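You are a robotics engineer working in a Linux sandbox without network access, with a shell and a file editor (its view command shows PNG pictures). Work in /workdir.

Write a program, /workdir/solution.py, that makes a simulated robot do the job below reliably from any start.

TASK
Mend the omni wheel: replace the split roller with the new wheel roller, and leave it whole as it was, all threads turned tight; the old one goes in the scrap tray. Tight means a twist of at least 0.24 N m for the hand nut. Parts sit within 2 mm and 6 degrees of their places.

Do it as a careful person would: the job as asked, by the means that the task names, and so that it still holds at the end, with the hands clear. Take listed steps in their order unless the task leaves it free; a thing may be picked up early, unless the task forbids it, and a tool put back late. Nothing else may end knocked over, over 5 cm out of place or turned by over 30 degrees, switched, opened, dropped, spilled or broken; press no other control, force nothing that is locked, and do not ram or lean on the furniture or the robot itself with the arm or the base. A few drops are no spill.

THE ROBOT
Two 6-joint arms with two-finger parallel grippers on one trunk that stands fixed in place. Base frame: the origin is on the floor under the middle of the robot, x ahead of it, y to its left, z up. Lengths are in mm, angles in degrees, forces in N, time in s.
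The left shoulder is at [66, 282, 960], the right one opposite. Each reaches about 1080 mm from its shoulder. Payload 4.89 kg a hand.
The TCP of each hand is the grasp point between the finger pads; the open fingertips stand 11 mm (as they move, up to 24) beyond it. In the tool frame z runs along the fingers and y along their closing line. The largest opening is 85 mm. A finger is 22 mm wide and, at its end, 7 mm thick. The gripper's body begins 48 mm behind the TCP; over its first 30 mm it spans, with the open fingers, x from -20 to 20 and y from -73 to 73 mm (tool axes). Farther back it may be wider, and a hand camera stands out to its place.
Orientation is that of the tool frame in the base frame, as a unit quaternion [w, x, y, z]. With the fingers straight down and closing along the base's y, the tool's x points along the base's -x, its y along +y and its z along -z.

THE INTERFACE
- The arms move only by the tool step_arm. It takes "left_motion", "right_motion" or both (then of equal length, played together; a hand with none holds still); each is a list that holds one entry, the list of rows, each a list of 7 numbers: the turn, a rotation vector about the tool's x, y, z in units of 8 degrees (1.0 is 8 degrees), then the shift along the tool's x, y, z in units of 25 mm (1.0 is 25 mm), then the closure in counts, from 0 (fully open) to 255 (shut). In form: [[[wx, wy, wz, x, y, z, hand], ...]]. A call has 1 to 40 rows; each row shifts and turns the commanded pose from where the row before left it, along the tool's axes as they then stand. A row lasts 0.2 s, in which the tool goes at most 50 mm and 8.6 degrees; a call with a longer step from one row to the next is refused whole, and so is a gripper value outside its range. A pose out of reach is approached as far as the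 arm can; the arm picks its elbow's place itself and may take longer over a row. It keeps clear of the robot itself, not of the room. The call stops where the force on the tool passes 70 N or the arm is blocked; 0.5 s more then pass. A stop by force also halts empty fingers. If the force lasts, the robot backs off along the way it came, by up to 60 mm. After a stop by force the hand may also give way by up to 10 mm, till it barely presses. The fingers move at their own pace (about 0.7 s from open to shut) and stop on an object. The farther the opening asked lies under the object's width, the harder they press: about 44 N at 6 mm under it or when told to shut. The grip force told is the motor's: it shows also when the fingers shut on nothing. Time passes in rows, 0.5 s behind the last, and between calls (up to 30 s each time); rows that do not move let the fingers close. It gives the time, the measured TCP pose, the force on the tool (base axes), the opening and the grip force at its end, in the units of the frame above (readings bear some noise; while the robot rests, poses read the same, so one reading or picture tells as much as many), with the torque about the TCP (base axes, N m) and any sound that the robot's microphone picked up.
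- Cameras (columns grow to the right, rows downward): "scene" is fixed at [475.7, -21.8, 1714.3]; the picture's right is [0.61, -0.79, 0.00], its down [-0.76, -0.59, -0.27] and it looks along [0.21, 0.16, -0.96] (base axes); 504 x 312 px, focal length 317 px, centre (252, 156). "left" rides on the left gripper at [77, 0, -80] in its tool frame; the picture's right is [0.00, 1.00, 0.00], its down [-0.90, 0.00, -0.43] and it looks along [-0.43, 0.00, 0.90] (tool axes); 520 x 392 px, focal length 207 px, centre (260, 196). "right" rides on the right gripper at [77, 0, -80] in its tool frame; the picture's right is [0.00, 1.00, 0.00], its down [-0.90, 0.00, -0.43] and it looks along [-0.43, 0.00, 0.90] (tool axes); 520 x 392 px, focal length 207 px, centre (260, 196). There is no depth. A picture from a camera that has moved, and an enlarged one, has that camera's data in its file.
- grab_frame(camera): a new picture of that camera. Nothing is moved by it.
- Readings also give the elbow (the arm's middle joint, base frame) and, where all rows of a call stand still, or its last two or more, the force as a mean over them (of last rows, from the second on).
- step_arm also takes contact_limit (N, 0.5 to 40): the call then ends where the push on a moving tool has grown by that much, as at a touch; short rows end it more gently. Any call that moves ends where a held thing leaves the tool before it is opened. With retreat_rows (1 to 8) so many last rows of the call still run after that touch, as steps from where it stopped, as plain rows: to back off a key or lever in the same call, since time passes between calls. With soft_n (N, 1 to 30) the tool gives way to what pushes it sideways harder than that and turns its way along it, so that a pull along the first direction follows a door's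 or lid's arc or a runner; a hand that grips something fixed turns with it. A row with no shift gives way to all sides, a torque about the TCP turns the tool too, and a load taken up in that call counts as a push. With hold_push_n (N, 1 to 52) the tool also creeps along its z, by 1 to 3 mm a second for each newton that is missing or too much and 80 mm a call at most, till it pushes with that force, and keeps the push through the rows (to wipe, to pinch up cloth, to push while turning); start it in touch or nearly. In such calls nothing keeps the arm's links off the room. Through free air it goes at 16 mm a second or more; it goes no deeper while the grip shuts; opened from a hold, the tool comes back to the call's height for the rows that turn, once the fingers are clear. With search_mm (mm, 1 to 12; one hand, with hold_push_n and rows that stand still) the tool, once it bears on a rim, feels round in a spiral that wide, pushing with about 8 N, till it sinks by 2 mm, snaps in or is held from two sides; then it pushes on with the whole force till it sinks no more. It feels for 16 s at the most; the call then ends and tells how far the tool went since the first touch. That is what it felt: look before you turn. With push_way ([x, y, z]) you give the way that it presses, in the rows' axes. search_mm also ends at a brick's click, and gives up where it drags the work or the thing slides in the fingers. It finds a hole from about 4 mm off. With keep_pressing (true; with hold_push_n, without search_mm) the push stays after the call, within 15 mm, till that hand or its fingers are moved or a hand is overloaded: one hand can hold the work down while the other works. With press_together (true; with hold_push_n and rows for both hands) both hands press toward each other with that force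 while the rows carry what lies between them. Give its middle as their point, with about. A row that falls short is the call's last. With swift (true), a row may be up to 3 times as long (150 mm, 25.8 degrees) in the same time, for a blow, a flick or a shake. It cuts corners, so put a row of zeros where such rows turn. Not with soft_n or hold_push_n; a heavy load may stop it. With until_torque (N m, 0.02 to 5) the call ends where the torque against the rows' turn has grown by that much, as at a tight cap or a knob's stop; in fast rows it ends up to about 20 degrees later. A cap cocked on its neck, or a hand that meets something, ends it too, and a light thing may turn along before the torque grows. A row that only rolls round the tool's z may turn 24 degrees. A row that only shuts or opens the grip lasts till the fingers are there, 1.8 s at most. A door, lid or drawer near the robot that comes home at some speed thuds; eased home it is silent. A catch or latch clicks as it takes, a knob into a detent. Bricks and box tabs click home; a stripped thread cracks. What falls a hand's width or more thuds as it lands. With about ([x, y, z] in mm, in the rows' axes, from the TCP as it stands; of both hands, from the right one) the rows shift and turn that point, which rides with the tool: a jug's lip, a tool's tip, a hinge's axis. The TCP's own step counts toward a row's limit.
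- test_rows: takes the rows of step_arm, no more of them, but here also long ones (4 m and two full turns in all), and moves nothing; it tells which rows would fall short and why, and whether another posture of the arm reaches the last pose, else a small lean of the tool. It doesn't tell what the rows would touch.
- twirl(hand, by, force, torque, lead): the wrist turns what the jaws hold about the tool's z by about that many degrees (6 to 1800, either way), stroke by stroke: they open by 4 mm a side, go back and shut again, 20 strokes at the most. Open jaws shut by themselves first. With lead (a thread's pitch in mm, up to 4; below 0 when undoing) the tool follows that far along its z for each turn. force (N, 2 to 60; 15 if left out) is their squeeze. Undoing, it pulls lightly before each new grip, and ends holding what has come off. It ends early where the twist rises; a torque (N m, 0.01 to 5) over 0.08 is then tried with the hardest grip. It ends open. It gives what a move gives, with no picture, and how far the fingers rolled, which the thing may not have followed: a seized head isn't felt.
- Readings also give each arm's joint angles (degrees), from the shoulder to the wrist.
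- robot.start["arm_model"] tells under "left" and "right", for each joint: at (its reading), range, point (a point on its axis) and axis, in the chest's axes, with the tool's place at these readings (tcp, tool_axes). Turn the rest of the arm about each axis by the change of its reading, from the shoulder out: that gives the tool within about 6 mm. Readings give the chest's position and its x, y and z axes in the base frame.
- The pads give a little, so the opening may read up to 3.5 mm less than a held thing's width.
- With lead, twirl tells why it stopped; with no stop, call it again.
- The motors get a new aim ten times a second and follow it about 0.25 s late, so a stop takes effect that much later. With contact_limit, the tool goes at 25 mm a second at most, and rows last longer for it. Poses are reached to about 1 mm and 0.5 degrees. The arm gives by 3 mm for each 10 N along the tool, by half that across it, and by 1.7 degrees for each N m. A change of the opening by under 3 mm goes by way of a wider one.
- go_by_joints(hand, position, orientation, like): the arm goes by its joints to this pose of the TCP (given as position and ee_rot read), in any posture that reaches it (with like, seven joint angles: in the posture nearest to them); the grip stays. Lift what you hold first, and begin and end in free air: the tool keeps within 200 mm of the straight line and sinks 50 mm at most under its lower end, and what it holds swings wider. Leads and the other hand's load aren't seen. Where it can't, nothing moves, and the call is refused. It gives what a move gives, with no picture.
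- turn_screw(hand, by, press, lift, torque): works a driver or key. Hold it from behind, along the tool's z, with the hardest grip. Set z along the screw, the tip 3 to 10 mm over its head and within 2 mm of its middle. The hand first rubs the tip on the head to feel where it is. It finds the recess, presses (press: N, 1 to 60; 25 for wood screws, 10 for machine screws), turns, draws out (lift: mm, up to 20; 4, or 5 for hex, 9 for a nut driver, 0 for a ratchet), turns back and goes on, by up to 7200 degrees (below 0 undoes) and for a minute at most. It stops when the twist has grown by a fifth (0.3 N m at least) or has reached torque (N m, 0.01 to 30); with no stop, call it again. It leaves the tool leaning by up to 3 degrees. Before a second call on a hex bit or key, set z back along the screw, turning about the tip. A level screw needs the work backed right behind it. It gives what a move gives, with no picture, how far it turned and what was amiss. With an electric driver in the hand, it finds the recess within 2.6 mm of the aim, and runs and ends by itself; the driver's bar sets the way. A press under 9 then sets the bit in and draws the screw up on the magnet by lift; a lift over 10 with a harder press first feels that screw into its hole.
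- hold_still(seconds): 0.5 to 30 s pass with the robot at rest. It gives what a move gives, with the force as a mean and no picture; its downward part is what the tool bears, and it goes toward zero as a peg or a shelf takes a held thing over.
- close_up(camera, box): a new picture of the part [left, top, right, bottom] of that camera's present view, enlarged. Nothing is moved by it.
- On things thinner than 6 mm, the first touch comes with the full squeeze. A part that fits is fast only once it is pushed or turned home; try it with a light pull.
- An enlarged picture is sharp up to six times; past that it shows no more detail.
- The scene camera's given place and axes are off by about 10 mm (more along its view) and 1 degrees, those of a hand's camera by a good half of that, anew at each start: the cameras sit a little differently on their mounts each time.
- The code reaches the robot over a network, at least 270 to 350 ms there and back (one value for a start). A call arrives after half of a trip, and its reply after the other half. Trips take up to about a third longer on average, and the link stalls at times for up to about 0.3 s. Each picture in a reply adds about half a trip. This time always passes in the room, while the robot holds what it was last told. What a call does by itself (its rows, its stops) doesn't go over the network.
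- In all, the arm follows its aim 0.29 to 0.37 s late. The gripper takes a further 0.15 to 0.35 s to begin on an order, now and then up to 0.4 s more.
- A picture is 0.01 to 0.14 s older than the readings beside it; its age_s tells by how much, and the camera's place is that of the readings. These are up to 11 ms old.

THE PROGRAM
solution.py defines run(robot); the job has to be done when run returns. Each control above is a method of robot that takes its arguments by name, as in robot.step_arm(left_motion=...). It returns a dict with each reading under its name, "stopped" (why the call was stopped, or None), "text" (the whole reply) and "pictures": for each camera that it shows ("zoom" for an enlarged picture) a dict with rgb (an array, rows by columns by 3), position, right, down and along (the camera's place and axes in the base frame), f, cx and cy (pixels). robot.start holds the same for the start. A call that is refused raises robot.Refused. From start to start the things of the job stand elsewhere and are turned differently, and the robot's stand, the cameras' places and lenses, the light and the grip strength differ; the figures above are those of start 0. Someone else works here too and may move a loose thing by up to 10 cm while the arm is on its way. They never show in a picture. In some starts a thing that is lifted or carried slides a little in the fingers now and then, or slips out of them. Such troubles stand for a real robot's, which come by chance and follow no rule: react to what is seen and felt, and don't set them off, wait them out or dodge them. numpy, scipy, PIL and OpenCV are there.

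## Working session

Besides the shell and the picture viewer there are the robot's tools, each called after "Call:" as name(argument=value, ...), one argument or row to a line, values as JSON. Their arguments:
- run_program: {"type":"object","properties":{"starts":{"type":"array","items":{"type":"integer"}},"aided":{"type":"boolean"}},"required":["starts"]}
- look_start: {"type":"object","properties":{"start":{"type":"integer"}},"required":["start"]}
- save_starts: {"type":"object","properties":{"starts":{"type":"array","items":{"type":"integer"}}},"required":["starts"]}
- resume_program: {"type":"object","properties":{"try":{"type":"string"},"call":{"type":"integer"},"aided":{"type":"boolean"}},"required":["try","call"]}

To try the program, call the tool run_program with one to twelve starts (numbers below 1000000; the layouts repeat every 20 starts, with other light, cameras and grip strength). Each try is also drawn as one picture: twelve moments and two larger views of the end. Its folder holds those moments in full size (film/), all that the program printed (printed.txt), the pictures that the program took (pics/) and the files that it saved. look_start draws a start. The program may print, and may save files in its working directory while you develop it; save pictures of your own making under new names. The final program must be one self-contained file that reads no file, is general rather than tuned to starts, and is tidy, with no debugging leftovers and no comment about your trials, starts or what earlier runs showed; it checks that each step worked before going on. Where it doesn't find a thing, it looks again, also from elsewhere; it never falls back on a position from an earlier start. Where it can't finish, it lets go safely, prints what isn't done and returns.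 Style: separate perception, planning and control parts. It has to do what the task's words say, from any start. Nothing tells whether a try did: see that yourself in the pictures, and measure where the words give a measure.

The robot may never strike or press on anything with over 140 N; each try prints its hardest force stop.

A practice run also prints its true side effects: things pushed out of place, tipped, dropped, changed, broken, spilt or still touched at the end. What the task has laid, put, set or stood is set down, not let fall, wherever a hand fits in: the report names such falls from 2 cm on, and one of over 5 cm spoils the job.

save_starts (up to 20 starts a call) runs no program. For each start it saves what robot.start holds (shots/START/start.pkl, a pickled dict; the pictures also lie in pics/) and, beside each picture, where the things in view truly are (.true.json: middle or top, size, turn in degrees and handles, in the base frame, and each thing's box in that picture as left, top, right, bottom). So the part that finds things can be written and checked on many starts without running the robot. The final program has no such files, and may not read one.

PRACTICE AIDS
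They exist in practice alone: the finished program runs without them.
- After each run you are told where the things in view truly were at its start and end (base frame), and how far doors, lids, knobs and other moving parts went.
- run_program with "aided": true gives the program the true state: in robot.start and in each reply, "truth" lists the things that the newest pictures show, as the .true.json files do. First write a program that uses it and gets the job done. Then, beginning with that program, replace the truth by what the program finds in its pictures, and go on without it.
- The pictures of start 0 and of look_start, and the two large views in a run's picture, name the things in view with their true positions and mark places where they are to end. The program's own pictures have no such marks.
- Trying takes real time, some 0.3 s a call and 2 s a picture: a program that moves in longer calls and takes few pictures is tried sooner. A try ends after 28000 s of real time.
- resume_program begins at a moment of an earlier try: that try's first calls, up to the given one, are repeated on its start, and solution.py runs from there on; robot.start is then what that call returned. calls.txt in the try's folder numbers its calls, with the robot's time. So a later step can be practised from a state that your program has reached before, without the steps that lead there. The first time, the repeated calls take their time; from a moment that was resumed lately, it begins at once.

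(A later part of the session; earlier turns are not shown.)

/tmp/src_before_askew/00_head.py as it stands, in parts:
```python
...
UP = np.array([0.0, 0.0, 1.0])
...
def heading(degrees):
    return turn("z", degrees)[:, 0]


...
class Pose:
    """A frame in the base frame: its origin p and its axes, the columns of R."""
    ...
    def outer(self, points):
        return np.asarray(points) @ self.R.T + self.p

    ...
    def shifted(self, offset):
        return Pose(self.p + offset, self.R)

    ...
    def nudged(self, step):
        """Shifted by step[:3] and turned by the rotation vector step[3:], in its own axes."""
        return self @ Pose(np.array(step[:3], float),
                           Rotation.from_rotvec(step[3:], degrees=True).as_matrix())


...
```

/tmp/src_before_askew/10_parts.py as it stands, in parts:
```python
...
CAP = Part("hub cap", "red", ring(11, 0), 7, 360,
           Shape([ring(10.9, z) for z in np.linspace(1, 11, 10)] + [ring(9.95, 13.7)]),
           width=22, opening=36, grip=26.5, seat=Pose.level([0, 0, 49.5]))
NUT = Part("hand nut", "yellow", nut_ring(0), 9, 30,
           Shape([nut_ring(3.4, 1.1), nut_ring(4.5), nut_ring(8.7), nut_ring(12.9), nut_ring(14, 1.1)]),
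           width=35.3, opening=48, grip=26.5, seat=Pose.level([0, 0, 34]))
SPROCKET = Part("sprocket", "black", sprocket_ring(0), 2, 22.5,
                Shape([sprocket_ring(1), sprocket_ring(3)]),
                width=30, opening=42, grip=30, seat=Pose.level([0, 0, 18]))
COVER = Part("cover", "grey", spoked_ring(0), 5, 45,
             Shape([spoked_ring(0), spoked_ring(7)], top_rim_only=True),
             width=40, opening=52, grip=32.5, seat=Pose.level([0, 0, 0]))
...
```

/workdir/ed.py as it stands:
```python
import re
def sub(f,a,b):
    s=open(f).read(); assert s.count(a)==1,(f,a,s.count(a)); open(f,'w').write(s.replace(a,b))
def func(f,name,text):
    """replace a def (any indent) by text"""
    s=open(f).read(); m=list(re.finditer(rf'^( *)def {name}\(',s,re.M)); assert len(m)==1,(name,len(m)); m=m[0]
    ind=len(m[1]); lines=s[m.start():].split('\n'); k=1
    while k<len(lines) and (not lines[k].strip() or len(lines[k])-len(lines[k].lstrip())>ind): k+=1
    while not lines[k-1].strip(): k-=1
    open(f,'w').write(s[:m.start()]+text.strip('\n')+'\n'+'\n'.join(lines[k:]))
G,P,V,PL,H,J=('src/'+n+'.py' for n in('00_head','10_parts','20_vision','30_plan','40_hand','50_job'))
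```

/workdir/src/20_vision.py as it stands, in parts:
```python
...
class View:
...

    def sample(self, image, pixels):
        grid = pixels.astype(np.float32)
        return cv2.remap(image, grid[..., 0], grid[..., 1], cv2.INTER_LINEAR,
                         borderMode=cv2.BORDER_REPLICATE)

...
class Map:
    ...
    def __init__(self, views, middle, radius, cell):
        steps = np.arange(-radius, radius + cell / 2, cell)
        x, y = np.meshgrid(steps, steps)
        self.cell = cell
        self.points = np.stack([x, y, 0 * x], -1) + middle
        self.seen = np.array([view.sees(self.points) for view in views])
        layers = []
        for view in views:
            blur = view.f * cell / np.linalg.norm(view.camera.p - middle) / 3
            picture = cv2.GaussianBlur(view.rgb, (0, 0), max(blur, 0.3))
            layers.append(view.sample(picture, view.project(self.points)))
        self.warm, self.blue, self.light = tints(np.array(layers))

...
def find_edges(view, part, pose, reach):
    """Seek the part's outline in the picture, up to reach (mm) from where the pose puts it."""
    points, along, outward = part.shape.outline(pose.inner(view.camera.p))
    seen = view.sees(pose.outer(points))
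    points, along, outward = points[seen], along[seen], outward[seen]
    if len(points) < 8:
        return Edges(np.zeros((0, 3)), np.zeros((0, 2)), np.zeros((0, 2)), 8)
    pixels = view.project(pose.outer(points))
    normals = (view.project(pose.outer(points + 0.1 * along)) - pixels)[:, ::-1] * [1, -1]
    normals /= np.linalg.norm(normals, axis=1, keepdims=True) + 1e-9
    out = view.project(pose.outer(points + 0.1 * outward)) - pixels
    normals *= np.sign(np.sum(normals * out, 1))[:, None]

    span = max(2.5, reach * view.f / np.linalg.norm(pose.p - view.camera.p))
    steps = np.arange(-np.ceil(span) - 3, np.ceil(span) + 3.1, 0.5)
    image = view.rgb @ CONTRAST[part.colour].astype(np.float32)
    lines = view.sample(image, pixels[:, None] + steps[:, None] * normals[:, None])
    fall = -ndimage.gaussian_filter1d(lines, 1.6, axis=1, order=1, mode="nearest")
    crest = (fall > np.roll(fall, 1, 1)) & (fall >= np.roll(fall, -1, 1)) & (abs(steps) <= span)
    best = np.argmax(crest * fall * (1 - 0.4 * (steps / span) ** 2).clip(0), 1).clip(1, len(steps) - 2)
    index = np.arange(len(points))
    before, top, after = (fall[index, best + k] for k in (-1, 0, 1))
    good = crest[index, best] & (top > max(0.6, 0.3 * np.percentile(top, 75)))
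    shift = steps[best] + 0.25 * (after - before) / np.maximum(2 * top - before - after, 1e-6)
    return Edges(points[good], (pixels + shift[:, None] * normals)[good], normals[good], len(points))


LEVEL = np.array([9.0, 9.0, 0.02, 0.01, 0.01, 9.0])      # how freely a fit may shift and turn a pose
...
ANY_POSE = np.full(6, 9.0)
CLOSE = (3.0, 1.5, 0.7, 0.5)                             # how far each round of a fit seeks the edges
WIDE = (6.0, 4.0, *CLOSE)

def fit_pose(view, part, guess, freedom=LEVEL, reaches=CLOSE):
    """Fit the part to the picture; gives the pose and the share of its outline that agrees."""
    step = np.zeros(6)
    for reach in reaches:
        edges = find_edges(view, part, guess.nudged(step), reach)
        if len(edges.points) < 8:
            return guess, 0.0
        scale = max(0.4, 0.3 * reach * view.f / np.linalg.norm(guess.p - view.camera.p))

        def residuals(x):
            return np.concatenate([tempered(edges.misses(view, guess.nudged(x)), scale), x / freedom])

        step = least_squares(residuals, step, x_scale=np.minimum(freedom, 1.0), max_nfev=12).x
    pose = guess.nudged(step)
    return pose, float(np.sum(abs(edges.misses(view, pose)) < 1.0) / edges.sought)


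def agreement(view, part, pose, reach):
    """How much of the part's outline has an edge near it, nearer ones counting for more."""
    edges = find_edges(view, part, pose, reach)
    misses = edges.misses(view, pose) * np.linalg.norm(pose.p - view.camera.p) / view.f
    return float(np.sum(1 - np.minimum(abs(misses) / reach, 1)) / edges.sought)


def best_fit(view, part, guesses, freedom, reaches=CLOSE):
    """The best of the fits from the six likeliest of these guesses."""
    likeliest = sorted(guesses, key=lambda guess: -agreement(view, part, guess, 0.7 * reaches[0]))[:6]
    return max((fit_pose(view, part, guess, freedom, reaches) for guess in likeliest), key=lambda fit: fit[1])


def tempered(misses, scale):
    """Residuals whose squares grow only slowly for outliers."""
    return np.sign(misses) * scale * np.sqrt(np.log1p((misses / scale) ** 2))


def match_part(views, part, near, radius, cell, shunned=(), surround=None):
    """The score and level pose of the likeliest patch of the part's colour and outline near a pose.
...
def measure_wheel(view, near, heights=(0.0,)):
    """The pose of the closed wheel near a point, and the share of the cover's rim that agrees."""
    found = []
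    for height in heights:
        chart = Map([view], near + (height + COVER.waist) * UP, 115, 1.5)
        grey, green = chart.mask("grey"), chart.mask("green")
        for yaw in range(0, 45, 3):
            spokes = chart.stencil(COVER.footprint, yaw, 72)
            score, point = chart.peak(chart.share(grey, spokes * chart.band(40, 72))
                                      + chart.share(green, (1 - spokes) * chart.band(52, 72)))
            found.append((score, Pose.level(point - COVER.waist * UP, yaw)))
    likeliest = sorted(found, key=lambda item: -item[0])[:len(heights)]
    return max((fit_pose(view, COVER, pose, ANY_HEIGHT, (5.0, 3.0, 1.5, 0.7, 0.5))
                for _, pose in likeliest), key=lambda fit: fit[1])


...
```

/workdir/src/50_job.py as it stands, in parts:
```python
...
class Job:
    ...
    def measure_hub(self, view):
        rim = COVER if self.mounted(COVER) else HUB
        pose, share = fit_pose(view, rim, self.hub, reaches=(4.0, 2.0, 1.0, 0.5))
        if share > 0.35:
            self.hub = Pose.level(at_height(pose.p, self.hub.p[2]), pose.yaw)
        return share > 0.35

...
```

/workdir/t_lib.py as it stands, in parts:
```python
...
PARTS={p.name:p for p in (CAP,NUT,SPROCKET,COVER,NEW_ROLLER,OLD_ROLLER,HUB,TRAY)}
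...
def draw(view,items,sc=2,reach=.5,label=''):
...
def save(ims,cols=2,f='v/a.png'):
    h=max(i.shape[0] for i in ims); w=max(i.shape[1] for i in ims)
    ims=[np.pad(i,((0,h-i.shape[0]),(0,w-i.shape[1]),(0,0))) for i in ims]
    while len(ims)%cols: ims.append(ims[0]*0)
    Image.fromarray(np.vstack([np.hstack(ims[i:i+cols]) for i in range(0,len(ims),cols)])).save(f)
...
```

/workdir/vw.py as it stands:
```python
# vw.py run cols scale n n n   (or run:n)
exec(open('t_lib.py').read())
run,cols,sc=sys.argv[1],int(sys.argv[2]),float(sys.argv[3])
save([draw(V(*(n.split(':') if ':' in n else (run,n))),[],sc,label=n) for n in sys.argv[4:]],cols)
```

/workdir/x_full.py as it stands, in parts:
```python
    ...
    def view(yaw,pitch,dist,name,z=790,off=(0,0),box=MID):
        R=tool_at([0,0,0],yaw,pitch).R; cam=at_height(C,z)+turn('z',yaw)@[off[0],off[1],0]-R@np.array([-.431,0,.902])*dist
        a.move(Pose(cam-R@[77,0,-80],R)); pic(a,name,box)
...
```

Call:
run_program(
  starts=[100,101,102,103,104,105,106,107],
  aided=true,
)

```text
start 100: the program ran to its end; ended at 462 s after 186 calls; force stops 0; side effects: none; picture: runs/030_start100/film.png
truly, at the start (base frame, mm): wheel roller middle [775.0, -17.0, 764.0], turned 0.0 degrees; wheel roller middle [819.0, 1.0, 764.0], turned 45.0 degrees; wheel roller middle [837.0, 45.0, 764.0], turned 90.0 degrees; wheel roller middle [819.0, 89.0, 764.0], turned 135.0 degrees; wheel roller middle [775.0, 107.0, 764.0], turned 180.0 degrees; wheel roller middle [731.0, 89.0, 764.0], turned -135.0 degrees; wheel roller middle [713.0, 45.0, 764.0], turned -90.0 degrees; wheel roller middle [629.0, 93.0, 757.0], turned -107.0 degrees; wheel cover middle [775.0, 45.0, 776.0], turned -90.0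 degrees; drive sprocket middle [775.0, 45.0, 793.0], turned -90.0 degrees; hand nut middle [775.0, 45.0, 808.0], turned -90.0 degrees; hub cap middle [775.0, 45.0, 824.0], turned -90.0 degrees; split roller middle [731.0, 1.0, 764.0], turned -45.0 degrees; omni scrap top [688.0, -124.0, 744.0], turned 63.0 degrees; folded t-shirt middle [778.0, 384.0, 771.0], turned -89.0 degrees; roller cradle middle [630.0, 93.0, 749.0], turned -107.0 degrees
truly, at the end (base frame, mm): wheel roller middle [776.0, -17.0, 764.0], turned 0.0 degrees; wheel roller middle [819.0, 1.0, 764.0], turned 45.0 degrees; wheel roller middle [837.0, 44.0, 764.0], turned 90.0 degrees; wheel roller middle [819.0, 88.0, 764.0], turned 135.0 degrees; wheel roller middle [776.0, 106.0, 764.0], turned 180.0 degrees; wheel roller middle [731.0, 89.0, 764.0], turned -135.0 degrees; wheel roller middle [713.0, 44.0, 764.0], turned -90.0 degrees; wheel roller middle [629.0, 93.0, 757.0], turned -107.0 degrees; wheel cover middle [775.0, 45.0, 776.0], turned -90.0 degrees; drive sprocket middle [753.0, 73.0, 792.0], turned -72.0 degrees; hand nut middle [696.0, 7.0, 758.0], turned -78.0 degrees; hub cap middle [806.0, 76.0, 776.0], turned 29.0 degrees; split roller middle [732.0, 1.0, 764.0], turned -45.0 degrees; omni scrap top [688.0, -124.0, 744.0], turned 63.0 degrees
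done: survey
LAND hub cap 0.23 r 46 tilt 23 z [770.0, 794.0] view 18
done: hub cap
LAND hand nut 0.12 r 1 tilt 0 z [811.0, 825.0] view 24
LAND hand nut 0.55 r 234 tilt 0 z [740.0, 754.0] view 25
LAND hand nut 0.38 r 88 tilt 90 z [733.0, 783.0] view 26
done: hand nut
LAND sprocket 0.18 r 36 tilt 33 z [765.0, 819.0] view 32
done: sprocket
sim time 461.7 calls 186 looks 33

start 101: the program ran to its end; ended at 478 s after 187 calls; force stops 0; side effects: omni cap on the floor; picture: runs/030_start101/film.png
truly, at the start (base frame, mm): wheel roller middle [642.0, -30.0, 764.0], turned -45.0 degrees; wheel roller middle [686.0, -48.0, 764.0], turned 0.0 degrees; wheel roller middle [730.0, -30.0, 764.0], turned 45.0 degrees; wheel roller middle [748.0, 14.0, 764.0], turned 90.0 degrees; wheel roller middle [730.0, 58.0, 764.0], turned 135.0 degrees; wheel roller middle [686.0, 76.0, 764.0], turned 180.0 degrees; wheel roller middle [642.0, 58.0, 764.0], turned -135.0 degrees; wheel roller middle [827.0, 3.0, 757.0], turned -120.0 degrees; wheel cover middle [686.0, 14.0, 776.0], turned -135.0 degrees; drive sprocket middle [686.0, 14.0, 793.0], turned -135.0 degrees; hand nut middle [686.0, 14.0, 808.0], turned -135.0 degrees; hub cap middle [686.0, 14.0, 824.0], turned -135.0 degrees; split roller middle [624.0, 14.0, 764.0], turned -90.0 degrees; omni scrap top [595.0, -122.0, 744.0], turned -169.0 degrees; scrap tray middle [595.0, -122.0, 753.0], turned -169.0 degrees; wheel hub middle [686.0, 14.0, 789.0], turned -135.0 degrees
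truly, at the end (base frame, mm): wheel roller middle [643.0, -31.0, 764.0], turned -43.0 degrees; wheel roller middle [688.0, -48.0, 764.0], turned 2.0 degrees; wheel roller middle [731.0, -29.0, 764.0], turned 47.0 degrees; wheel roller middle [748.0, 16.0, 764.0], turned 92.0 degrees; wheel roller middle [728.0, 60.0, 764.0], turned 137.0 degrees; wheel roller middle [684.0, 76.0, 764.0], turned -178.0 degrees; wheel roller middle [641.0, 57.0, 764.0], turned -133.0 degrees; wheel roller middle [827.0, 3.0, 757.0], turned -120.0 degrees; wheel cover middle [686.0, 14.0, 776.0], turned -133.0 degrees; drive sprocket middle [520.0, 11.0, 748.0], turned -75.0 degrees; hand nut middle [647.0, 13.0, 780.0], turned -15.0 degrees; split roller middle [624.0, 12.0, 764.0], turned -88.0 degrees; omni scrap top [595.0, -122.0, 744.0], turned -169.0 degrees
done: survey
LAND hub cap 0.35 r 104 tilt 0 z [740.0, 755.0] view 18
LAND hub cap 0.58 r 231 tilt 0 z [740.0, 755.0] view 19
LAND hub cap 0.52 r 444 tilt 0 z [0.0, 15.0] view 20
done: hub cap
LAND hand nut 0.71 r 205 tilt 0 z [740.0, 754.0] view 24
LAND hand nut 0.26 r 40 tilt 41 z [763.0, 802.0] view 25
done: hand nut
LAND sprocket 0.29 r 166 tilt 180 z [740.0, 756.0] view 31
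done: sprocket
sim time 478.2 calls 187 looks 32

start 102: the program ran to its end; ended at 564 s after 239 calls; force stops 0; side effects: none; picture: runs/030_start102/film.png
truly, at the start (base frame, mm): wheel roller middle [536.0, 6.0, 764.0], turned -45.0 degrees; wheel roller middle [580.0, -13.0, 764.0], turned 0.0 degrees; wheel roller middle [624.0, 6.0, 764.0], turned 45.0 degrees; wheel roller middle [642.0, 49.0, 764.0], turned 90.0 degrees; wheel roller middle [624.0, 93.0, 764.0], turned 135.0 degrees; wheel roller middle [580.0, 111.0, 764.0], turned 180.0 degrees; wheel roller middle [536.0, 93.0, 764.0], turned -135.0 degrees; wheel roller middle [622.0, 220.0, 757.0], turned -170.0 degrees; wheel cover middle [580.0, 49.0, 776.0], turned -135.0 degrees; drive sprocket middle [580.0, 49.0, 793.0], turned -135.0 degrees; hand nut middle [580.0, 49.0, 808.0], turned -135.0 degrees; hub cap middle [580.0, 49.0, 824.0], turned -135.0 degrees; split roller middle [518.0, 49.0, 764.0], turned -90.0 degrees; omni scrap top [491.0, -120.0, 744.0], turned -149.0 degrees; scrap tray middle [491.0, -120.0, 753.0], turned -149.0 degrees; roller cradle middle [622.0, 219.0, 749.0], turned -170.0 degrees
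truly, at the end (base frame, mm): wheel roller middle [537.0, 4.0, 764.0], turned -44.0 degrees; wheel roller middle [582.0, -13.0, 764.0], turned 1.0 degrees; wheel roller middle [625.0, 6.0, 764.0], turned 47.0 degrees; wheel roller middle [642.0, 51.0, 764.0], turned 91.0 degrees; wheel roller middle [623.0, 94.0, 764.0], turned 136.0 degrees; wheel roller middle [578.0, 112.0, 764.0], turned -179.0 degrees; wheel roller middle [535.0, 92.0, 764.0], turned -134.0 degrees; wheel roller middle [622.0, 220.0, 757.0], turned -170.0 degrees; wheel cover middle [580.0, 49.0, 776.0], turned -133.0 degrees; drive sprocket middle [633.0, -84.0, 748.0], turned 177.0 degrees; hand nut middle [614.0, 76.0, 781.0], turned 127.0 degrees; hub cap middle [454.0, 151.0, 747.0], turned -171.0 degrees; split roller middle [518.0, 47.0, 764.0], turned -89.0 degrees; omni scrap top [491.0, -120.0, 744.0], turned -149.0 degrees; roller cradle middle [622.0, 219.0, 749.0], turned -170.0 degrees
done: survey
LAND hub cap 0.72 r 129 tilt 0 z [740.0, 755.0] view 18
LAND hub cap 0.73 r 125 tilt 0 z [740.0, 755.0] view 19
LAND hub cap 0.73 r 123 tilt 180 z [740.0, 755.0] view 20
LAND hub cap 0.69 r 141 tilt 0 z [740.0, 755.0] view 23
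mishap the hub cap is not in the fingers
done: hub cap
LAND hand nut 0.06 r 1 tilt 0 z [811.0, 825.0] view 27
LAND hand nut 0.03 r 1 tilt 0 z [811.0, 825.0] view 28
LAND hand nut 0.26 r 46 tilt 13 z [770.0, 792.0] view 29
LAND hand nut 0.14 r 44 tilt 151 z [772.0, 803.0] view 30
done: hand nut
LAND sprocket 0.34 r 143 tilt 180 z [740.0, 756.0] view 36
done: sprocket
sim time 564.3 calls 239 looks 37

start 103: the program ran to its end; ended at 641 s after 254 calls; force stops 0; side effects: none; picture: runs/030_start103/film.png
truly, at the start (base frame, mm): wheel roller middle [536.0, 6.0, 764.0], turned -45.0 degrees; wheel roller middle [580.0, -13.0, 764.0], turned 0.0 degrees; wheel roller middle [624.0, 6.0, 764.0], turned 45.0 degrees; wheel roller middle [642.0, 49.0, 764.0], turned 90.0 degrees; wheel roller middle [624.0, 93.0, 764.0], turned 135.0 degrees; wheel roller middle [580.0, 111.0, 764.0], turned 180.0 degrees; wheel roller middle [536.0, 93.0, 764.0], turned -135.0 degrees; wheel roller middle [734.0, 131.0, 757.0], turned -124.0 degrees; wheel cover middle [580.0, 49.0, 776.0], turned -135.0 degrees; drive sprocket middle [580.0, 49.0, 793.0], turned -135.0 degrees; hand nut middle [580.0, 49.0, 808.0], turned -135.0 degrees; hub cap middle [580.0, 49.0, 824.0], turned -135.0 degrees; split roller middle [518.0, 49.0, 764.0], turned -90.0 degrees; omni scrap top [385.0, -25.0, 744.0], turned -137.0 degrees; wheel leaflet middle [859.0, -195.0, 873.0], turned -132.0 degrees; wheel hub middle [580.0, 49.0, 789.0], turned -135.0 degrees
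truly, at the end (base frame, mm): wheel roller middle [537.0, 4.0, 764.0], turned -43.0 degrees; wheel roller middle [582.0, -13.0, 764.0], turned 2.0 degrees; wheel roller middle [625.0, 7.0, 764.0], turned 47.0 degrees; wheel roller middle [642.0, 51.0, 764.0], turned 92.0 degrees; wheel roller middle [622.0, 95.0, 764.0], turned 137.0 degrees; wheel roller middle [578.0, 112.0, 764.0], turned -178.0 degrees; wheel roller middle [534.0, 92.0, 764.0], turned -133.0 degrees; wheel roller middle [734.0, 131.0, 757.0], turned -124.0 degrees; wheel cover middle [580.0, 49.0, 776.0], turned -133.0 degrees; drive sprocket middle [700.0, -3.0, 748.0], turned -49.0 degrees; hand nut middle [605.0, 81.0, 782.0], turned -32.0 degrees; hub cap middle [551.0, 178.0, 747.0], turned 140.0 degrees; split roller middle [518.0, 47.0, 764.0], turned -88.0 degrees; omni scrap top [385.0, -25.0, 744.0], turned -137.0 degrees
done: survey
LAND hub cap 0.68 r 167 tilt 0 z [740.0, 755.0] view 18
LAND hub cap 0.3 r 51 tilt 0 z [774.0, 789.0] view 19
LAND hub cap 0.05 r 1 tilt 15 z [817.0, 839.0] view 20
LAND hub cap 0.56 r 130 tilt 180 z [740.0, 755.0] view 21
done: hub cap
LAND hand nut 0.79 r 142 tilt 0 z [740.0, 754.0] view 28
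LAND hand nut 0.26 r 40 tilt 41 z [761.0, 804.0] view 29
done: hand nut
LAND sprocket 0.09 r 0 tilt 5 z [788.0, 810.0] view 35
LAND sprocket 0.47 r 137 tilt 0 z [740.0, 756.0] view 36
LAND sprocket 0.55 r 130 tilt 0 z [740.0, 756.0] view 37
LAND sprocket 0.04 r 3 tilt 3 z [798.0, 818.0] view 38
done: sprocket
sim time 640.7 calls 254 looks 39

start 104: the program ran to its end; ended at 616 s after 244 calls; force stops 0; side effects: none; picture: runs/030_start104/film.png
truly, at the start (base frame, mm): wheel roller middle [607.0, 6.0, 764.0], turned -45.0 degrees; wheel roller middle [651.0, -13.0, 764.0], turned 0.0 degrees; wheel roller middle [694.0, 6.0, 764.0], turned 45.0 degrees; wheel roller middle [713.0, 49.0, 764.0], turned 90.0 degrees; wheel roller middle [694.0, 93.0, 764.0], turned 135.0 degrees; wheel roller middle [651.0, 111.0, 764.0], turned 180.0 degrees; wheel roller middle [607.0, 93.0, 764.0], turned -135.0 degrees; wheel roller middle [809.0, 108.0, 757.0], turned -142.0 degrees; wheel cover middle [651.0, 49.0, 776.0], turned -135.0 degrees; drive sprocket middle [651.0, 49.0, 793.0], turned -135.0 degrees; hand nut middle [651.0, 49.0, 808.0], turned -135.0 degrees; hub cap middle [651.0, 49.0, 824.0], turned -135.0 degrees; split roller middle [589.0, 49.0, 764.0], turned -90.0 degrees; omni scrap top [469.0, -17.0, 744.0], turned -108.0 degrees; scrap tray middle [469.0, -17.0, 753.0], turned -108.0 degrees; wheel hub middle [651.0, 49.0, 789.0], turned -135.0 degrees
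truly, at the end (base frame, mm): wheel roller middle [608.0, 4.0, 764.0], turned -44.0 degrees; wheel roller middle [652.0, -13.0, 764.0], turned 1.0 degrees; wheel roller middle [696.0, 7.0, 764.0], turned 46.0 degrees; wheel roller middle [713.0, 51.0, 764.0], turned 91.0 degrees; wheel roller middle [693.0, 95.0, 764.0], turned 136.0 degrees; wheel roller middle [649.0, 112.0, 764.0], turned -178.0 degrees; wheel roller middle [606.0, 92.0, 764.0], turned -134.0 degrees; wheel roller middle [809.0, 108.0, 757.0], turned -142.0 degrees; wheel cover middle [651.0, 50.0, 776.0], turned -134.0 degrees; drive sprocket middle [718.0, 162.0, 748.0], turned -135.0 degrees; hand nut middle [613.0, 174.0, 747.0], turned -146.0 degrees; hub cap middle [630.0, 83.0, 781.0], turned 112.0 degrees; split roller middle [589.0, 48.0, 764.0], turned -89.0 degrees; omni scrap top [469.0, -17.0, 744.0], turned -108.0 degrees
done: survey
LAND hub cap 0.12 r 39 tilt 180 z [774.0, 789.0] view 18
done: hub cap
LAND hand nut 0.61 r 153 tilt 180 z [740.0, 754.0] view 24
LAND hand nut 0.59 r 125 tilt 180 z [740.0, 754.0] view 27
LAND hand nut 0.33 r 187 tilt 0 z [740.0, 754.0] view 30
LAND hand nut 0.09 r 1 tilt 0 z [811.0, 825.0] view 31
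done: hand nut
LAND sprocket 0.77 r 131 tilt 0 z [740.0, 756.0] view 36
LAND sprocket 0.6 r 134 tilt 0 z [740.0, 756.0] view 37
LAND sprocket 0.54 r 135 tilt 0 z [740.0, 756.0] view 38
LAND sprocket 0.6 r 130 tilt 0 z [740.0, 756.0] view 39
done: sprocket
sim time 615.8 calls 244 looks 39

start 105: the program ran to its end; ended at 555 s after 224 calls; force stops 0; side effects: none; picture: runs/030_start105/film.png
truly, at the start (base frame, mm): wheel roller middle [536.0, 6.0, 764.0], turned -45.0 degrees; wheel roller middle [580.0, -13.0, 764.0], turned 0.0 degrees; wheel roller middle [624.0, 6.0, 764.0], turned 45.0 degrees; wheel roller middle [642.0, 49.0, 764.0], turned 90.0 degrees; wheel roller middle [624.0, 93.0, 764.0], turned 135.0 degrees; wheel roller middle [580.0, 111.0, 764.0], turned 180.0 degrees; wheel roller middle [536.0, 93.0, 764.0], turned -135.0 degrees; wheel roller middle [597.0, 229.0, 757.0], turned -164.0 degrees; wheel cover middle [580.0, 49.0, 776.0], turned -135.0 degrees; drive sprocket middle [580.0, 49.0, 793.0], turned -135.0 degrees; hand nut middle [580.0, 49.0, 808.0], turned -135.0 degrees; hub cap middle [580.0, 49.0, 824.0], turned -135.0 degrees; split roller middle [518.0, 49.0, 764.0], turned -90.0 degrees; omni scrap top [497.0, 166.0, 744.0], turned 38.0 degrees; roller cradle middle [597.0, 228.0, 749.0], turned -164.0 degrees; folded t-shirt middle [821.0, 287.0, 771.0], turned -134.0 degrees
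truly, at the end (base frame, mm): wheel roller middle [538.0, 4.0, 764.0], turned -43.0 degrees; wheel roller middle [582.0, -12.0, 764.0], turned 2.0 degrees; wheel roller middle [625.0, 7.0, 764.0], turned 47.0 degrees; wheel roller middle [642.0, 51.0, 764.0], turned 92.0 degrees; wheel roller middle [622.0, 95.0, 764.0], turned 137.0 degrees; wheel roller middle [578.0, 112.0, 764.0], turned -178.0 degrees; wheel roller middle [534.0, 92.0, 764.0], turned -133.0 degrees; wheel roller middle [597.0, 229.0, 757.0], turned -164.0 degrees; wheel cover middle [580.0, 49.0, 776.0], turned -133.0 degrees; drive sprocket middle [699.0, -3.0, 748.0], turned -55.0 degrees; hand nut middle [624.0, 51.0, 780.0], turned -44.0 degrees; hub cap middle [675.0, 180.0, 751.0], turned -31.0 degrees; split roller middle [518.0, 47.0, 764.0], turned -88.0 degrees; omni scrap top [497.0, 166.0, 744.0], turned 38.0 degrees; scrap tray middle [497.0, 166.0, 753.0], turned 38.0 degrees; roller cradle middle [597.0, 228.0, 749.0], turned -164.0 degrees
done: survey
LAND hub cap 0.11 r 1 tilt 0 z [818.0, 832.0] view 18
LAND hub cap 0.65 r 161 tilt 90 z [736.0, 767.0] view 19
done: hub cap
LAND hand nut 0.55 r 127 tilt 0 z [740.0, 754.0] view 25
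LAND hand nut 0.2 r 40 tilt 37 z [761.0, 803.0] view 26
done: hand nut
LAND sprocket 0.1 r 0 tilt 4 z [787.0, 809.0] view 32
LAND sprocket 0.66 r 136 tilt 0 z [740.0, 756.0] view 33
LAND sprocket 0.09 r 1 tilt 4 z [797.0, 819.0] view 34
LAND sprocket 0.54 r 137 tilt 0 z [740.0, 756.0] view 35
done: sprocket
sim time 554.9 calls 224 looks 35

start 106: the program ran to its end; ended at 611 s after 250 calls; force stops 0; side effects: none; picture: runs/030_start106/film.png
truly, at the start (base frame, mm): wheel roller middle [501.0, 41.0, 764.0], turned -45.0 degrees; wheel roller middle [544.0, 23.0, 764.0], turned 0.0 degrees; wheel roller middle [588.0, 41.0, 764.0], turned 45.0 degrees; wheel roller middle [606.0, 85.0, 764.0], turned 90.0 degrees; wheel roller middle [588.0, 129.0, 764.0], turned 135.0 degrees; wheel roller middle [544.0, 147.0, 764.0], turned 180.0 degrees; wheel roller middle [501.0, 129.0, 764.0], turned -135.0 degrees; wheel roller middle [609.0, 239.0, 757.0], turned -126.0 degrees; wheel cover middle [544.0, 85.0, 776.0], turned -135.0 degrees; drive sprocket middle [544.0, 85.0, 793.0], turned -135.0 degrees; hand nut middle [544.0, 85.0, 808.0], turned -135.0 degrees; hub cap middle [544.0, 85.0, 824.0], turned -135.0 degrees; split roller middle [482.0, 85.0, 764.0], turned -90.0 degrees; omni scrap top [379.0, -5.0, 744.0], turned -159.0 degrees; folded t-shirt middle [786.0, 323.0, 771.0], turned -134.0 degrees; wheel hub middle [544.0, 85.0, 789.0], turned -135.0 degrees
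truly, at the end (base frame, mm): wheel roller middle [501.0, 41.0, 764.0], turned -45.0 degrees; wheel roller middle [545.0, 23.0, 764.0], turned 0.0 degrees; wheel roller middle [589.0, 42.0, 764.0], turned 45.0 degrees; wheel roller middle [606.0, 85.0, 764.0], turned 90.0 degrees; wheel roller middle [588.0, 129.0, 764.0], turned 135.0 degrees; wheel roller middle [544.0, 147.0, 764.0], turned -179.0 degrees; wheel roller middle [500.0, 128.0, 764.0], turned -135.0 degrees; wheel roller middle [609.0, 239.0, 757.0], turned -126.0 degrees; wheel cover middle [544.0, 85.0, 776.0], turned -135.0 degrees; drive sprocket middle [563.0, 53.0, 789.0], turned -136.0 degrees; hand nut middle [664.0, 136.0, 747.0], turned -88.0 degrees; hub cap middle [547.0, 129.0, 777.0], turned 132.0 degrees; split roller middle [482.0, 84.0, 764.0], turned -90.0 degrees; omni scrap top [379.0, -5.0, 744.0], turned -159.0 degrees; roller cradle middle [610.0, 239.0, 749.0], turned -126.0 degrees
done: survey
LAND hub cap 0.53 r 151 tilt 0 z [740.0, 755.0] view 18
LAND hub cap 0.79 r 131 tilt 0 z [740.0, 755.0] view 19
LAND hub cap 0.18 r 45 tilt 134 z [761.0, 792.0] view 20
done: hub cap
LAND hand nut 0.62 r 129 tilt 0 z [740.0, 754.0] view 26
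LAND hand nut 0.09 r 1 tilt 0 z [811.0, 825.0] view 27
LAND hand nut 0.64 r 164 tilt 180 z [740.0, 754.0] view 28
LAND hand nut 0.75 r 133 tilt 180 z [740.0, 754.0] view 31
done: hand nut
LAND sprocket 0.45 r 140 tilt 0 z [740.0, 756.0] view 39
LAND sprocket 0.18 r 24 tilt 59 z [768.0, 833.0] view 40
done: sprocket
sim time 610.9 calls 250 looks 41

start 107: the program ran to its end; ended at 597 s after 241 calls; force stops 0; side effects: none; picture: runs/030_start107/film.png
truly, at the start (base frame, mm): wheel roller middle [571.0, -30.0, 764.0], turned -45.0 degrees; wheel roller middle [615.0, -48.0, 764.0], turned 0.0 degrees; wheel roller middle [659.0, -30.0, 764.0], turned 45.0 degrees; wheel roller middle [677.0, 14.0, 764.0], turned 90.0 degrees; wheel roller middle [659.0, 58.0, 764.0], turned 135.0 degrees; wheel roller middle [615.0, 76.0, 764.0], turned 180.0 degrees; wheel roller middle [571.0, 58.0, 764.0], turned -135.0 degrees; wheel roller middle [684.0, 161.0, 757.0], turned -159.0 degrees; wheel cover middle [615.0, 14.0, 776.0], turned -135.0 degrees; drive sprocket middle [615.0, 14.0, 793.0], turned -135.0 degrees; hand nut middle [615.0, 14.0, 808.0], turned -135.0 degrees; hub cap middle [615.0, 14.0, 824.0], turned -135.0 degrees; split roller middle [553.0, 14.0, 764.0], turned -90.0 degrees; omni scrap top [623.0, -190.0, 744.0], turned -160.0 degrees; scrap tray middle [623.0, -190.0, 753.0], turned -160.0 degrees; wheel leaflet middle [886.0, -221.0, 873.0], turned -140.0 degrees
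truly, at the end (base frame, mm): 
done: survey
LAND hub cap 0.25 r 67 tilt 0 z [774.0, 789.0] view 18
LAND hub cap 0.28 r 197 tilt 0 z [740.0, 755.0] view 19
LAND hub cap 0.01 r 2 tilt 23 z [816.0, 841.0] view 20
done: hub cap
LAND hand nut 0.05 r 110 tilt 180 z [740.0, 754.0] view 26
LAND hand nut 0.05 r 0 tilt 180 z [801.0, 815.0] view 29
LAND hand nut 0.57 r 131 tilt 180 z [740.0, 754.0] view 32
LAND hand nut 0.35 r 102 tilt 180 z [740.0, 754.0] view 35
done: hand nut
LAND sprocket 0.66 r 0 tilt 0 z [785.0, 801.0] view 43
mishap the sprocket is not in the fingers
done: sprocket
sim time 596.4 calls 241 looks 42
```

```bash
cd /workdir; python vw.py 030_start100 5 0.62 18 26 32 030_start101:25 030_start101:31 030_start102:20 030_start102:30 030_start103:29 030_start104:18 030_start105:19 030_start106:20 030_start106:40 030_start107:20 030_start107:26 030_start107:29
```

```text
(no output)
```

View /workdir/v/a.png

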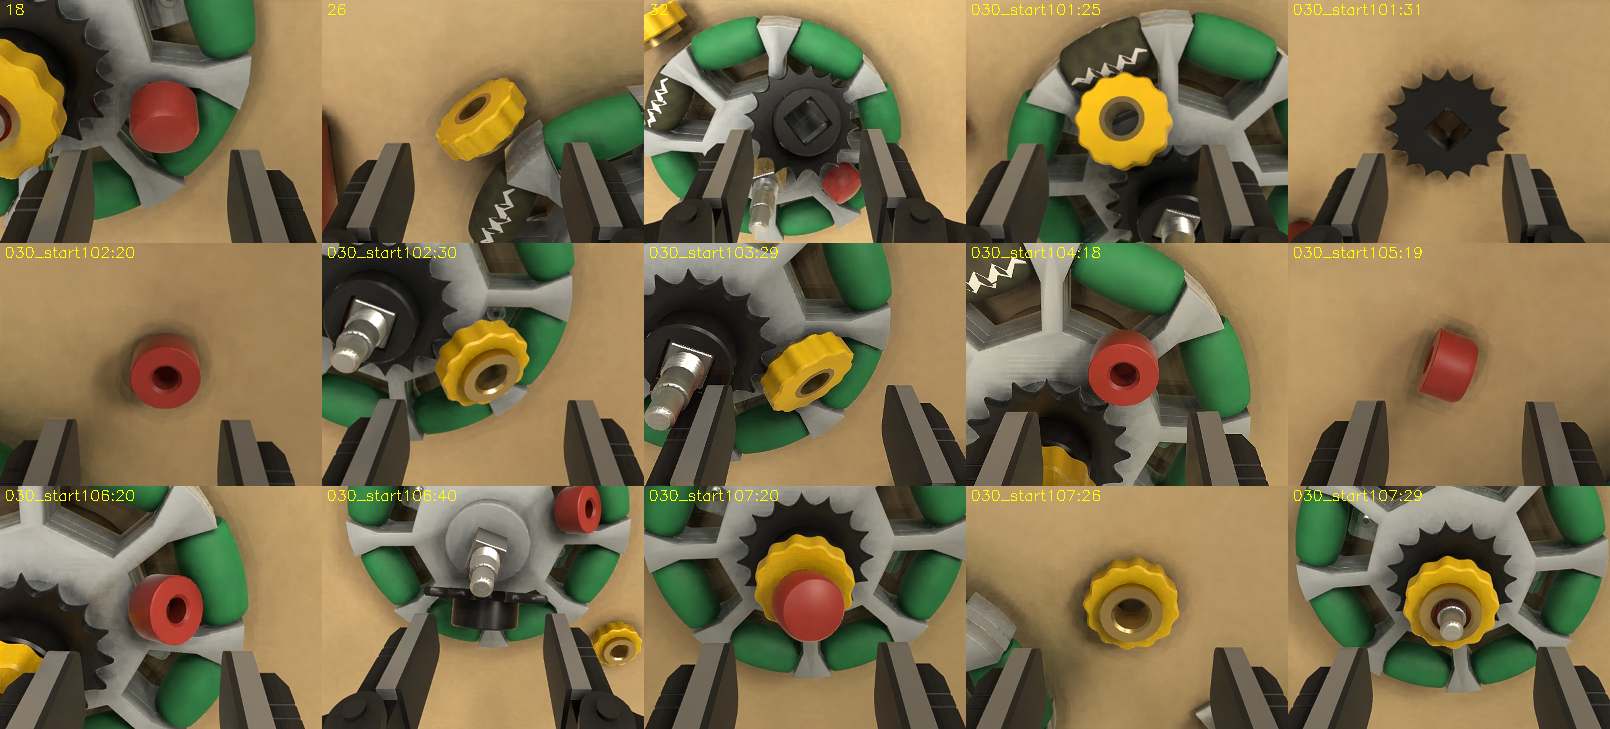

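```bash
cd /workdir && rm -rf good_029 && mkdir good_029 && cp -r src good_029/ && cat > e5.py <<'E'
from ed import *
func(V,'fit_pose','''def fit_pose(views, part, guess, freedom=LEVEL, reaches=CLOSE):
    """Fit the part to the pictures; gives the pose and the share of its outline that agrees."""
    def misses(x):
        return np.concatenate([edges.misses(view, guess.nudged(x)) for view, edges in zip(views, found)])

    step = np.zeros(6)
    for reach in reaches:
        found = [find_edges(view, part, guess.nudged(step), reach) for view in views]
        if len(misses(step)) < 8:
            return guess, 0.0
        scale = max(0.4, 0.3 * reach * views[0].magnification(guess.p))
        step = least_squares(lambda x: np.concatenate([tempered(misses(x), scale), x / freedom]), step,
                             x_scale=np.minimum(freedom, 1.0), max_nfev=12).x
    return guess.nudged(step), float(np.sum(abs(misses(step)) < 1.0) / sum(edges.sought for edges in found))
''')
func(V,'agreement','''def agreement(view, part, pose, reach):
    """How much of the part's outline has an edge near it, nearer ones counting for more."""
    edges = find_edges(view, part, pose, reach)
    misses = edges.misses(view, pose) / view.magnification(pose.p)
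    return float(np.sum(1 - np.minimum(abs(misses) / reach, 1)) / edges.sought)
''')
func(V,'best_fit','''def best_fit(views, part, guesses, freedom, reaches=CLOSE):
    """The best of the fits from the six likeliest of these guesses."""
    ranked = sorted(guesses, key=lambda guess: -sum(agreement(view, part, guess, 0.7 * reaches[0]) for view in views))
    return max((fit_pose(views, part, guess, freedom, reaches) for guess in ranked[:6]), key=lambda fit: fit[1])
''')
sub(V,'''    def sample(self, image, pixels):''','''    def magnification(self, point):
        """Pixels to the mm at that point."""
        return self.f / np.linalg.norm(point - self.camera.p)

    def sample(self, image, pixels):''')
sub(V,'span = max(2.5, reach * view.f / np.linalg.norm(pose.p - view.camera.p))','span = max(2.5, reach * view.magnification(pose.p))')
sub(V,'blur = view.f * cell / np.linalg.norm(view.camera.p - middle) / 3','blur = cell * view.magnification(middle) / 3')
s=open(V).read()
s=s.replace('best_fit(view, part','best_fit([view], part').replace('fit_pose(view, COVER','fit_pose([view], COVER')
open(V,'w').write(s)
sub(J,'fit_pose(view, rim,','fit_pose([view], rim,')
E
python e5.py && grep -n "best_fit\|fit_pose" src/*.py && cat > t22.py <<'E'
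exec(open('t_lib.py').read())
def cases():
    for d in sorted(glob.glob('runs/030_*')):
        for l in open(d+'/printed.txt'):
            m=re.match(r'LAND ([a-z ]+) [\d.]+ r (\d+) tilt (\d+) z \[(\S+), (\S+)\] view (\d+)',l)
            if m and int(m[3])>20: yield d[5:],PARTS[m[1]],int(m[6]),int(m[3])
NAME={CAP:'hub cap',NUT:'hand nut',SPROCKET:'drive sprocket'}
def measure_tumbled(views, part, rough):
    levels = [rough.shifted(height * UP) for height in range(-12, 25, 4)]
    sc, level = max((match_part(views, part, near, 20, 1.0) for near in levels), key=lambda item: item[0])
    middle = Pose.level(level.p + part.waist * UP, level.yaw)
    guesses = [middle.nudged([0, 0, height, *tilt * heading(way)]).nudged([0, 0, -part.waist, 0, 0, 0])
               for height in (-5, 0, 5) for tilt in (10, 25, 45, 67, 90) for way in range(0, 360, 30)]
    pose, _ = best_fit(views, part, guesses, ANY_POSE, WIDE)
    turned = [pose.nudged([0, 0, 0, 0, 0, yaw]) for yaw in (0, 4, -4, 8, -8, 12)]
    pose, share = best_fit(views, part, turned, ANY_POSE, WIDE)
    return pose, share, middle, sc
if __name__=='__main__':
  ims=[]
  for run,part,n,tilt in cases():
    vs=[V(run,n),V(run,n+1)]
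    t=[t for t in vs[0].truth if t['name']==NAME[part]][0]; c=np.array(t['centre'])
    rough=Pose.level(c+[4,-5,0]-7*UP-3*UP,0)
    t0=time.time(); pose,share,mid,sc=measure_tumbled(vs,part,rough)
    print(run,n,part.name,'true tilt',tilt,'fit',round(pose.tilt),'share',round(share,2),'d',(pose.outer([0,0,part.waist])-c).round(1),'rough',(mid.p-c).round(0),round(sc,2),round(time.time()-t0,1))
    ims.append(draw(vs[0],[(part,pose)],.6,label=f'{run[-3:]}:{n} {tilt}'))
  save(ims,6)
E
python t22.py
```

```text
src/20_vision.py:182:def fit_pose(views, part, guess, freedom=LEVEL, reaches=CLOSE):
src/20_vision.py:205:def best_fit(views, part, guesses, freedom, reaches=CLOSE):
src/20_vision.py:208:    return max((fit_pose(views, part, guess, freedom, reaches) for guess in ranked[:6]), key=lambda fit: fit[1])
src/20_vision.py:245:    rough, _ = best_fit([view], part, leaning, ANY_POSE, WIDE)
src/20_vision.py:247:    level, tilted = best_fit([view], part, raised, ANY_HEIGHT, WIDE), best_fit([view], part, turned, ANY_POSE, WIDE)
src/20_vision.py:256:    pose, share = best_fit([view], part, [near, *guesses], LEVEL)
src/20_vision.py:270:    pose, share = best_fit([view], part, guesses, ON_SHAFT)
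src/20_vision.py:284:        fit = best_fit([view], part, guesses, freedom)
src/20_vision.py:322:    return max((fit_pose([view], COVER, pose, ANY_HEIGHT, (5.0, 3.0, 1.5, 0.7, 0.5))
src/50_job.py:175:        pose, share = fit_pose([view], rim, self.hub, reaches=(4.0, 2.0, 1.0, 0.5))
030_start100 18 hub cap true tilt 23 fit 22 share 0.88 d [-0.2  0.2 -0.8] rough [ 0.  1. -3.] 0.98 1.4
030_start100 26 hand nut true tilt 90 fit 91 share 0.79 d [-2.1 -0.7  0.2] rough [ 0.  0. -1.] 0.65 1.7
030_start100 32 sprocket true tilt 33 fit 80 share 0.27 d [12.6 -1.4 -3.6] rough [10. -2. -8.] 0.77 1.9
030_start101 25 hand nut true tilt 41 fit 41 share 0.9 d [-1.3 -0.1  1.9] rough [-1. -1.  3.] 0.75 1.6
030_start101 31 sprocket true tilt 180 fit 1 share 0.7 d [ 0.2 -0.2  5.8] rough [2. 0. 0.] 0.93 2.1
030_start102 20 hub cap true tilt 180 fit 24 share 0.31 d [0.  0.9 4.4] rough [0. 1. 5.] 0.89 2.1
030_start102 30 hand nut true tilt 151 fit 30 share 0.74 d [-0.7 -0.9 -0.9] rough [-1. -1. -1.] 0.61 2.6
030_start102 36 sprocket true tilt 180 fit 1 share 0.74 d [0.3 0.4 6.2] rough [1. 0. 4.] 0.95 2.8
030_start103 21 hub cap true tilt 180 fit 19 share 0.31 d [-0.3 -0.3  3.8] rough [0. 0. 5.] 0.89 2.9
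030_start103 29 hand nut true tilt 41 fit 43 share 0.75 d [1.8 0.6 2.2] rough [ 2.  1. -1.] 0.68 2.1
030_start104 18 hub cap true tilt 180 fit 29 share 0.16 d [-0.8  1.   6.6] rough [0. 0. 5.] 0.95 1.7
030_start104 24 hand nut true tilt 180 fit 1 share 0.87 d [-0.2 -0.3 -1.7] rough [ 0. -1. -1.] 0.54 2.0
030_start104 27 hand nut true tilt 180 fit 1 share 0.89 d [-0.2 -0.3 -1.9] rough [ 0.  0. -1.] 0.56 1.8
030_start105 19 hub cap true tilt 90 fit 92 share 0.74 d [-0.2 -0.4  0.4] rough [0. 1. 1.] 0.7 1.4
030_start105 26 hand nut true tilt 37 fit 39 share 0.69 d [ 1.5 -0.5  2.4] rough [ 2.  0. -1.] 0.75 1.6
030_start106 20 hub cap true tilt 134 fit 46 share 0.35 d [ 0.3  0.3 -0.3] rough [ 1.  1. -3.] 0.81 1.9
030_start106 28 hand nut true tilt 180 fit 1 share 0.83 d [ 0.3 -0.  -1.7] rough [ 0.  0. -1.] 0.6 1.8
030_start106 31 hand nut true tilt 180 fit 0 share 0.94 d [ 0.1 -0.2 -1.5] rough [ 0.  0. -1.] 0.61 1.7
030_start106 40 sprocket true tilt 59 fit 29 share 0.23 d [-4.4 -3.2  2.7] rough [-3. -9.  4.] 0.5 1.7
030_start107 20 hub cap true tilt 23 fit 22 share 0.74 d [-0.2  0.1 -1. ] rough [0. 0. 1.] 0.86 1.3
030_start107 26 hand nut true tilt 180 fit 0 share 0.89 d [-0.4  0.5 -1.6] rough [ 0.  0. -1.] 0.58 1.4
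030_start107 29 hand nut true tilt 180 fit 0 share 0.85 d [-0.5  0.3 -1.7] rough [ 0.  0. -1.] 0.54 1.6
030_start107 32 hand nut true tilt 180 fit 1 share 0.89 d [ 0.2  0.5 -1.2] rough [ 0.  0. -1.] 0.57 1.4
030_start107 35 hand nut true tilt 180 fit 1 share 0.85 d [ 0.  -0.2 -1.3] rough [ 0.  0. -1.] 0.59 1.3
```

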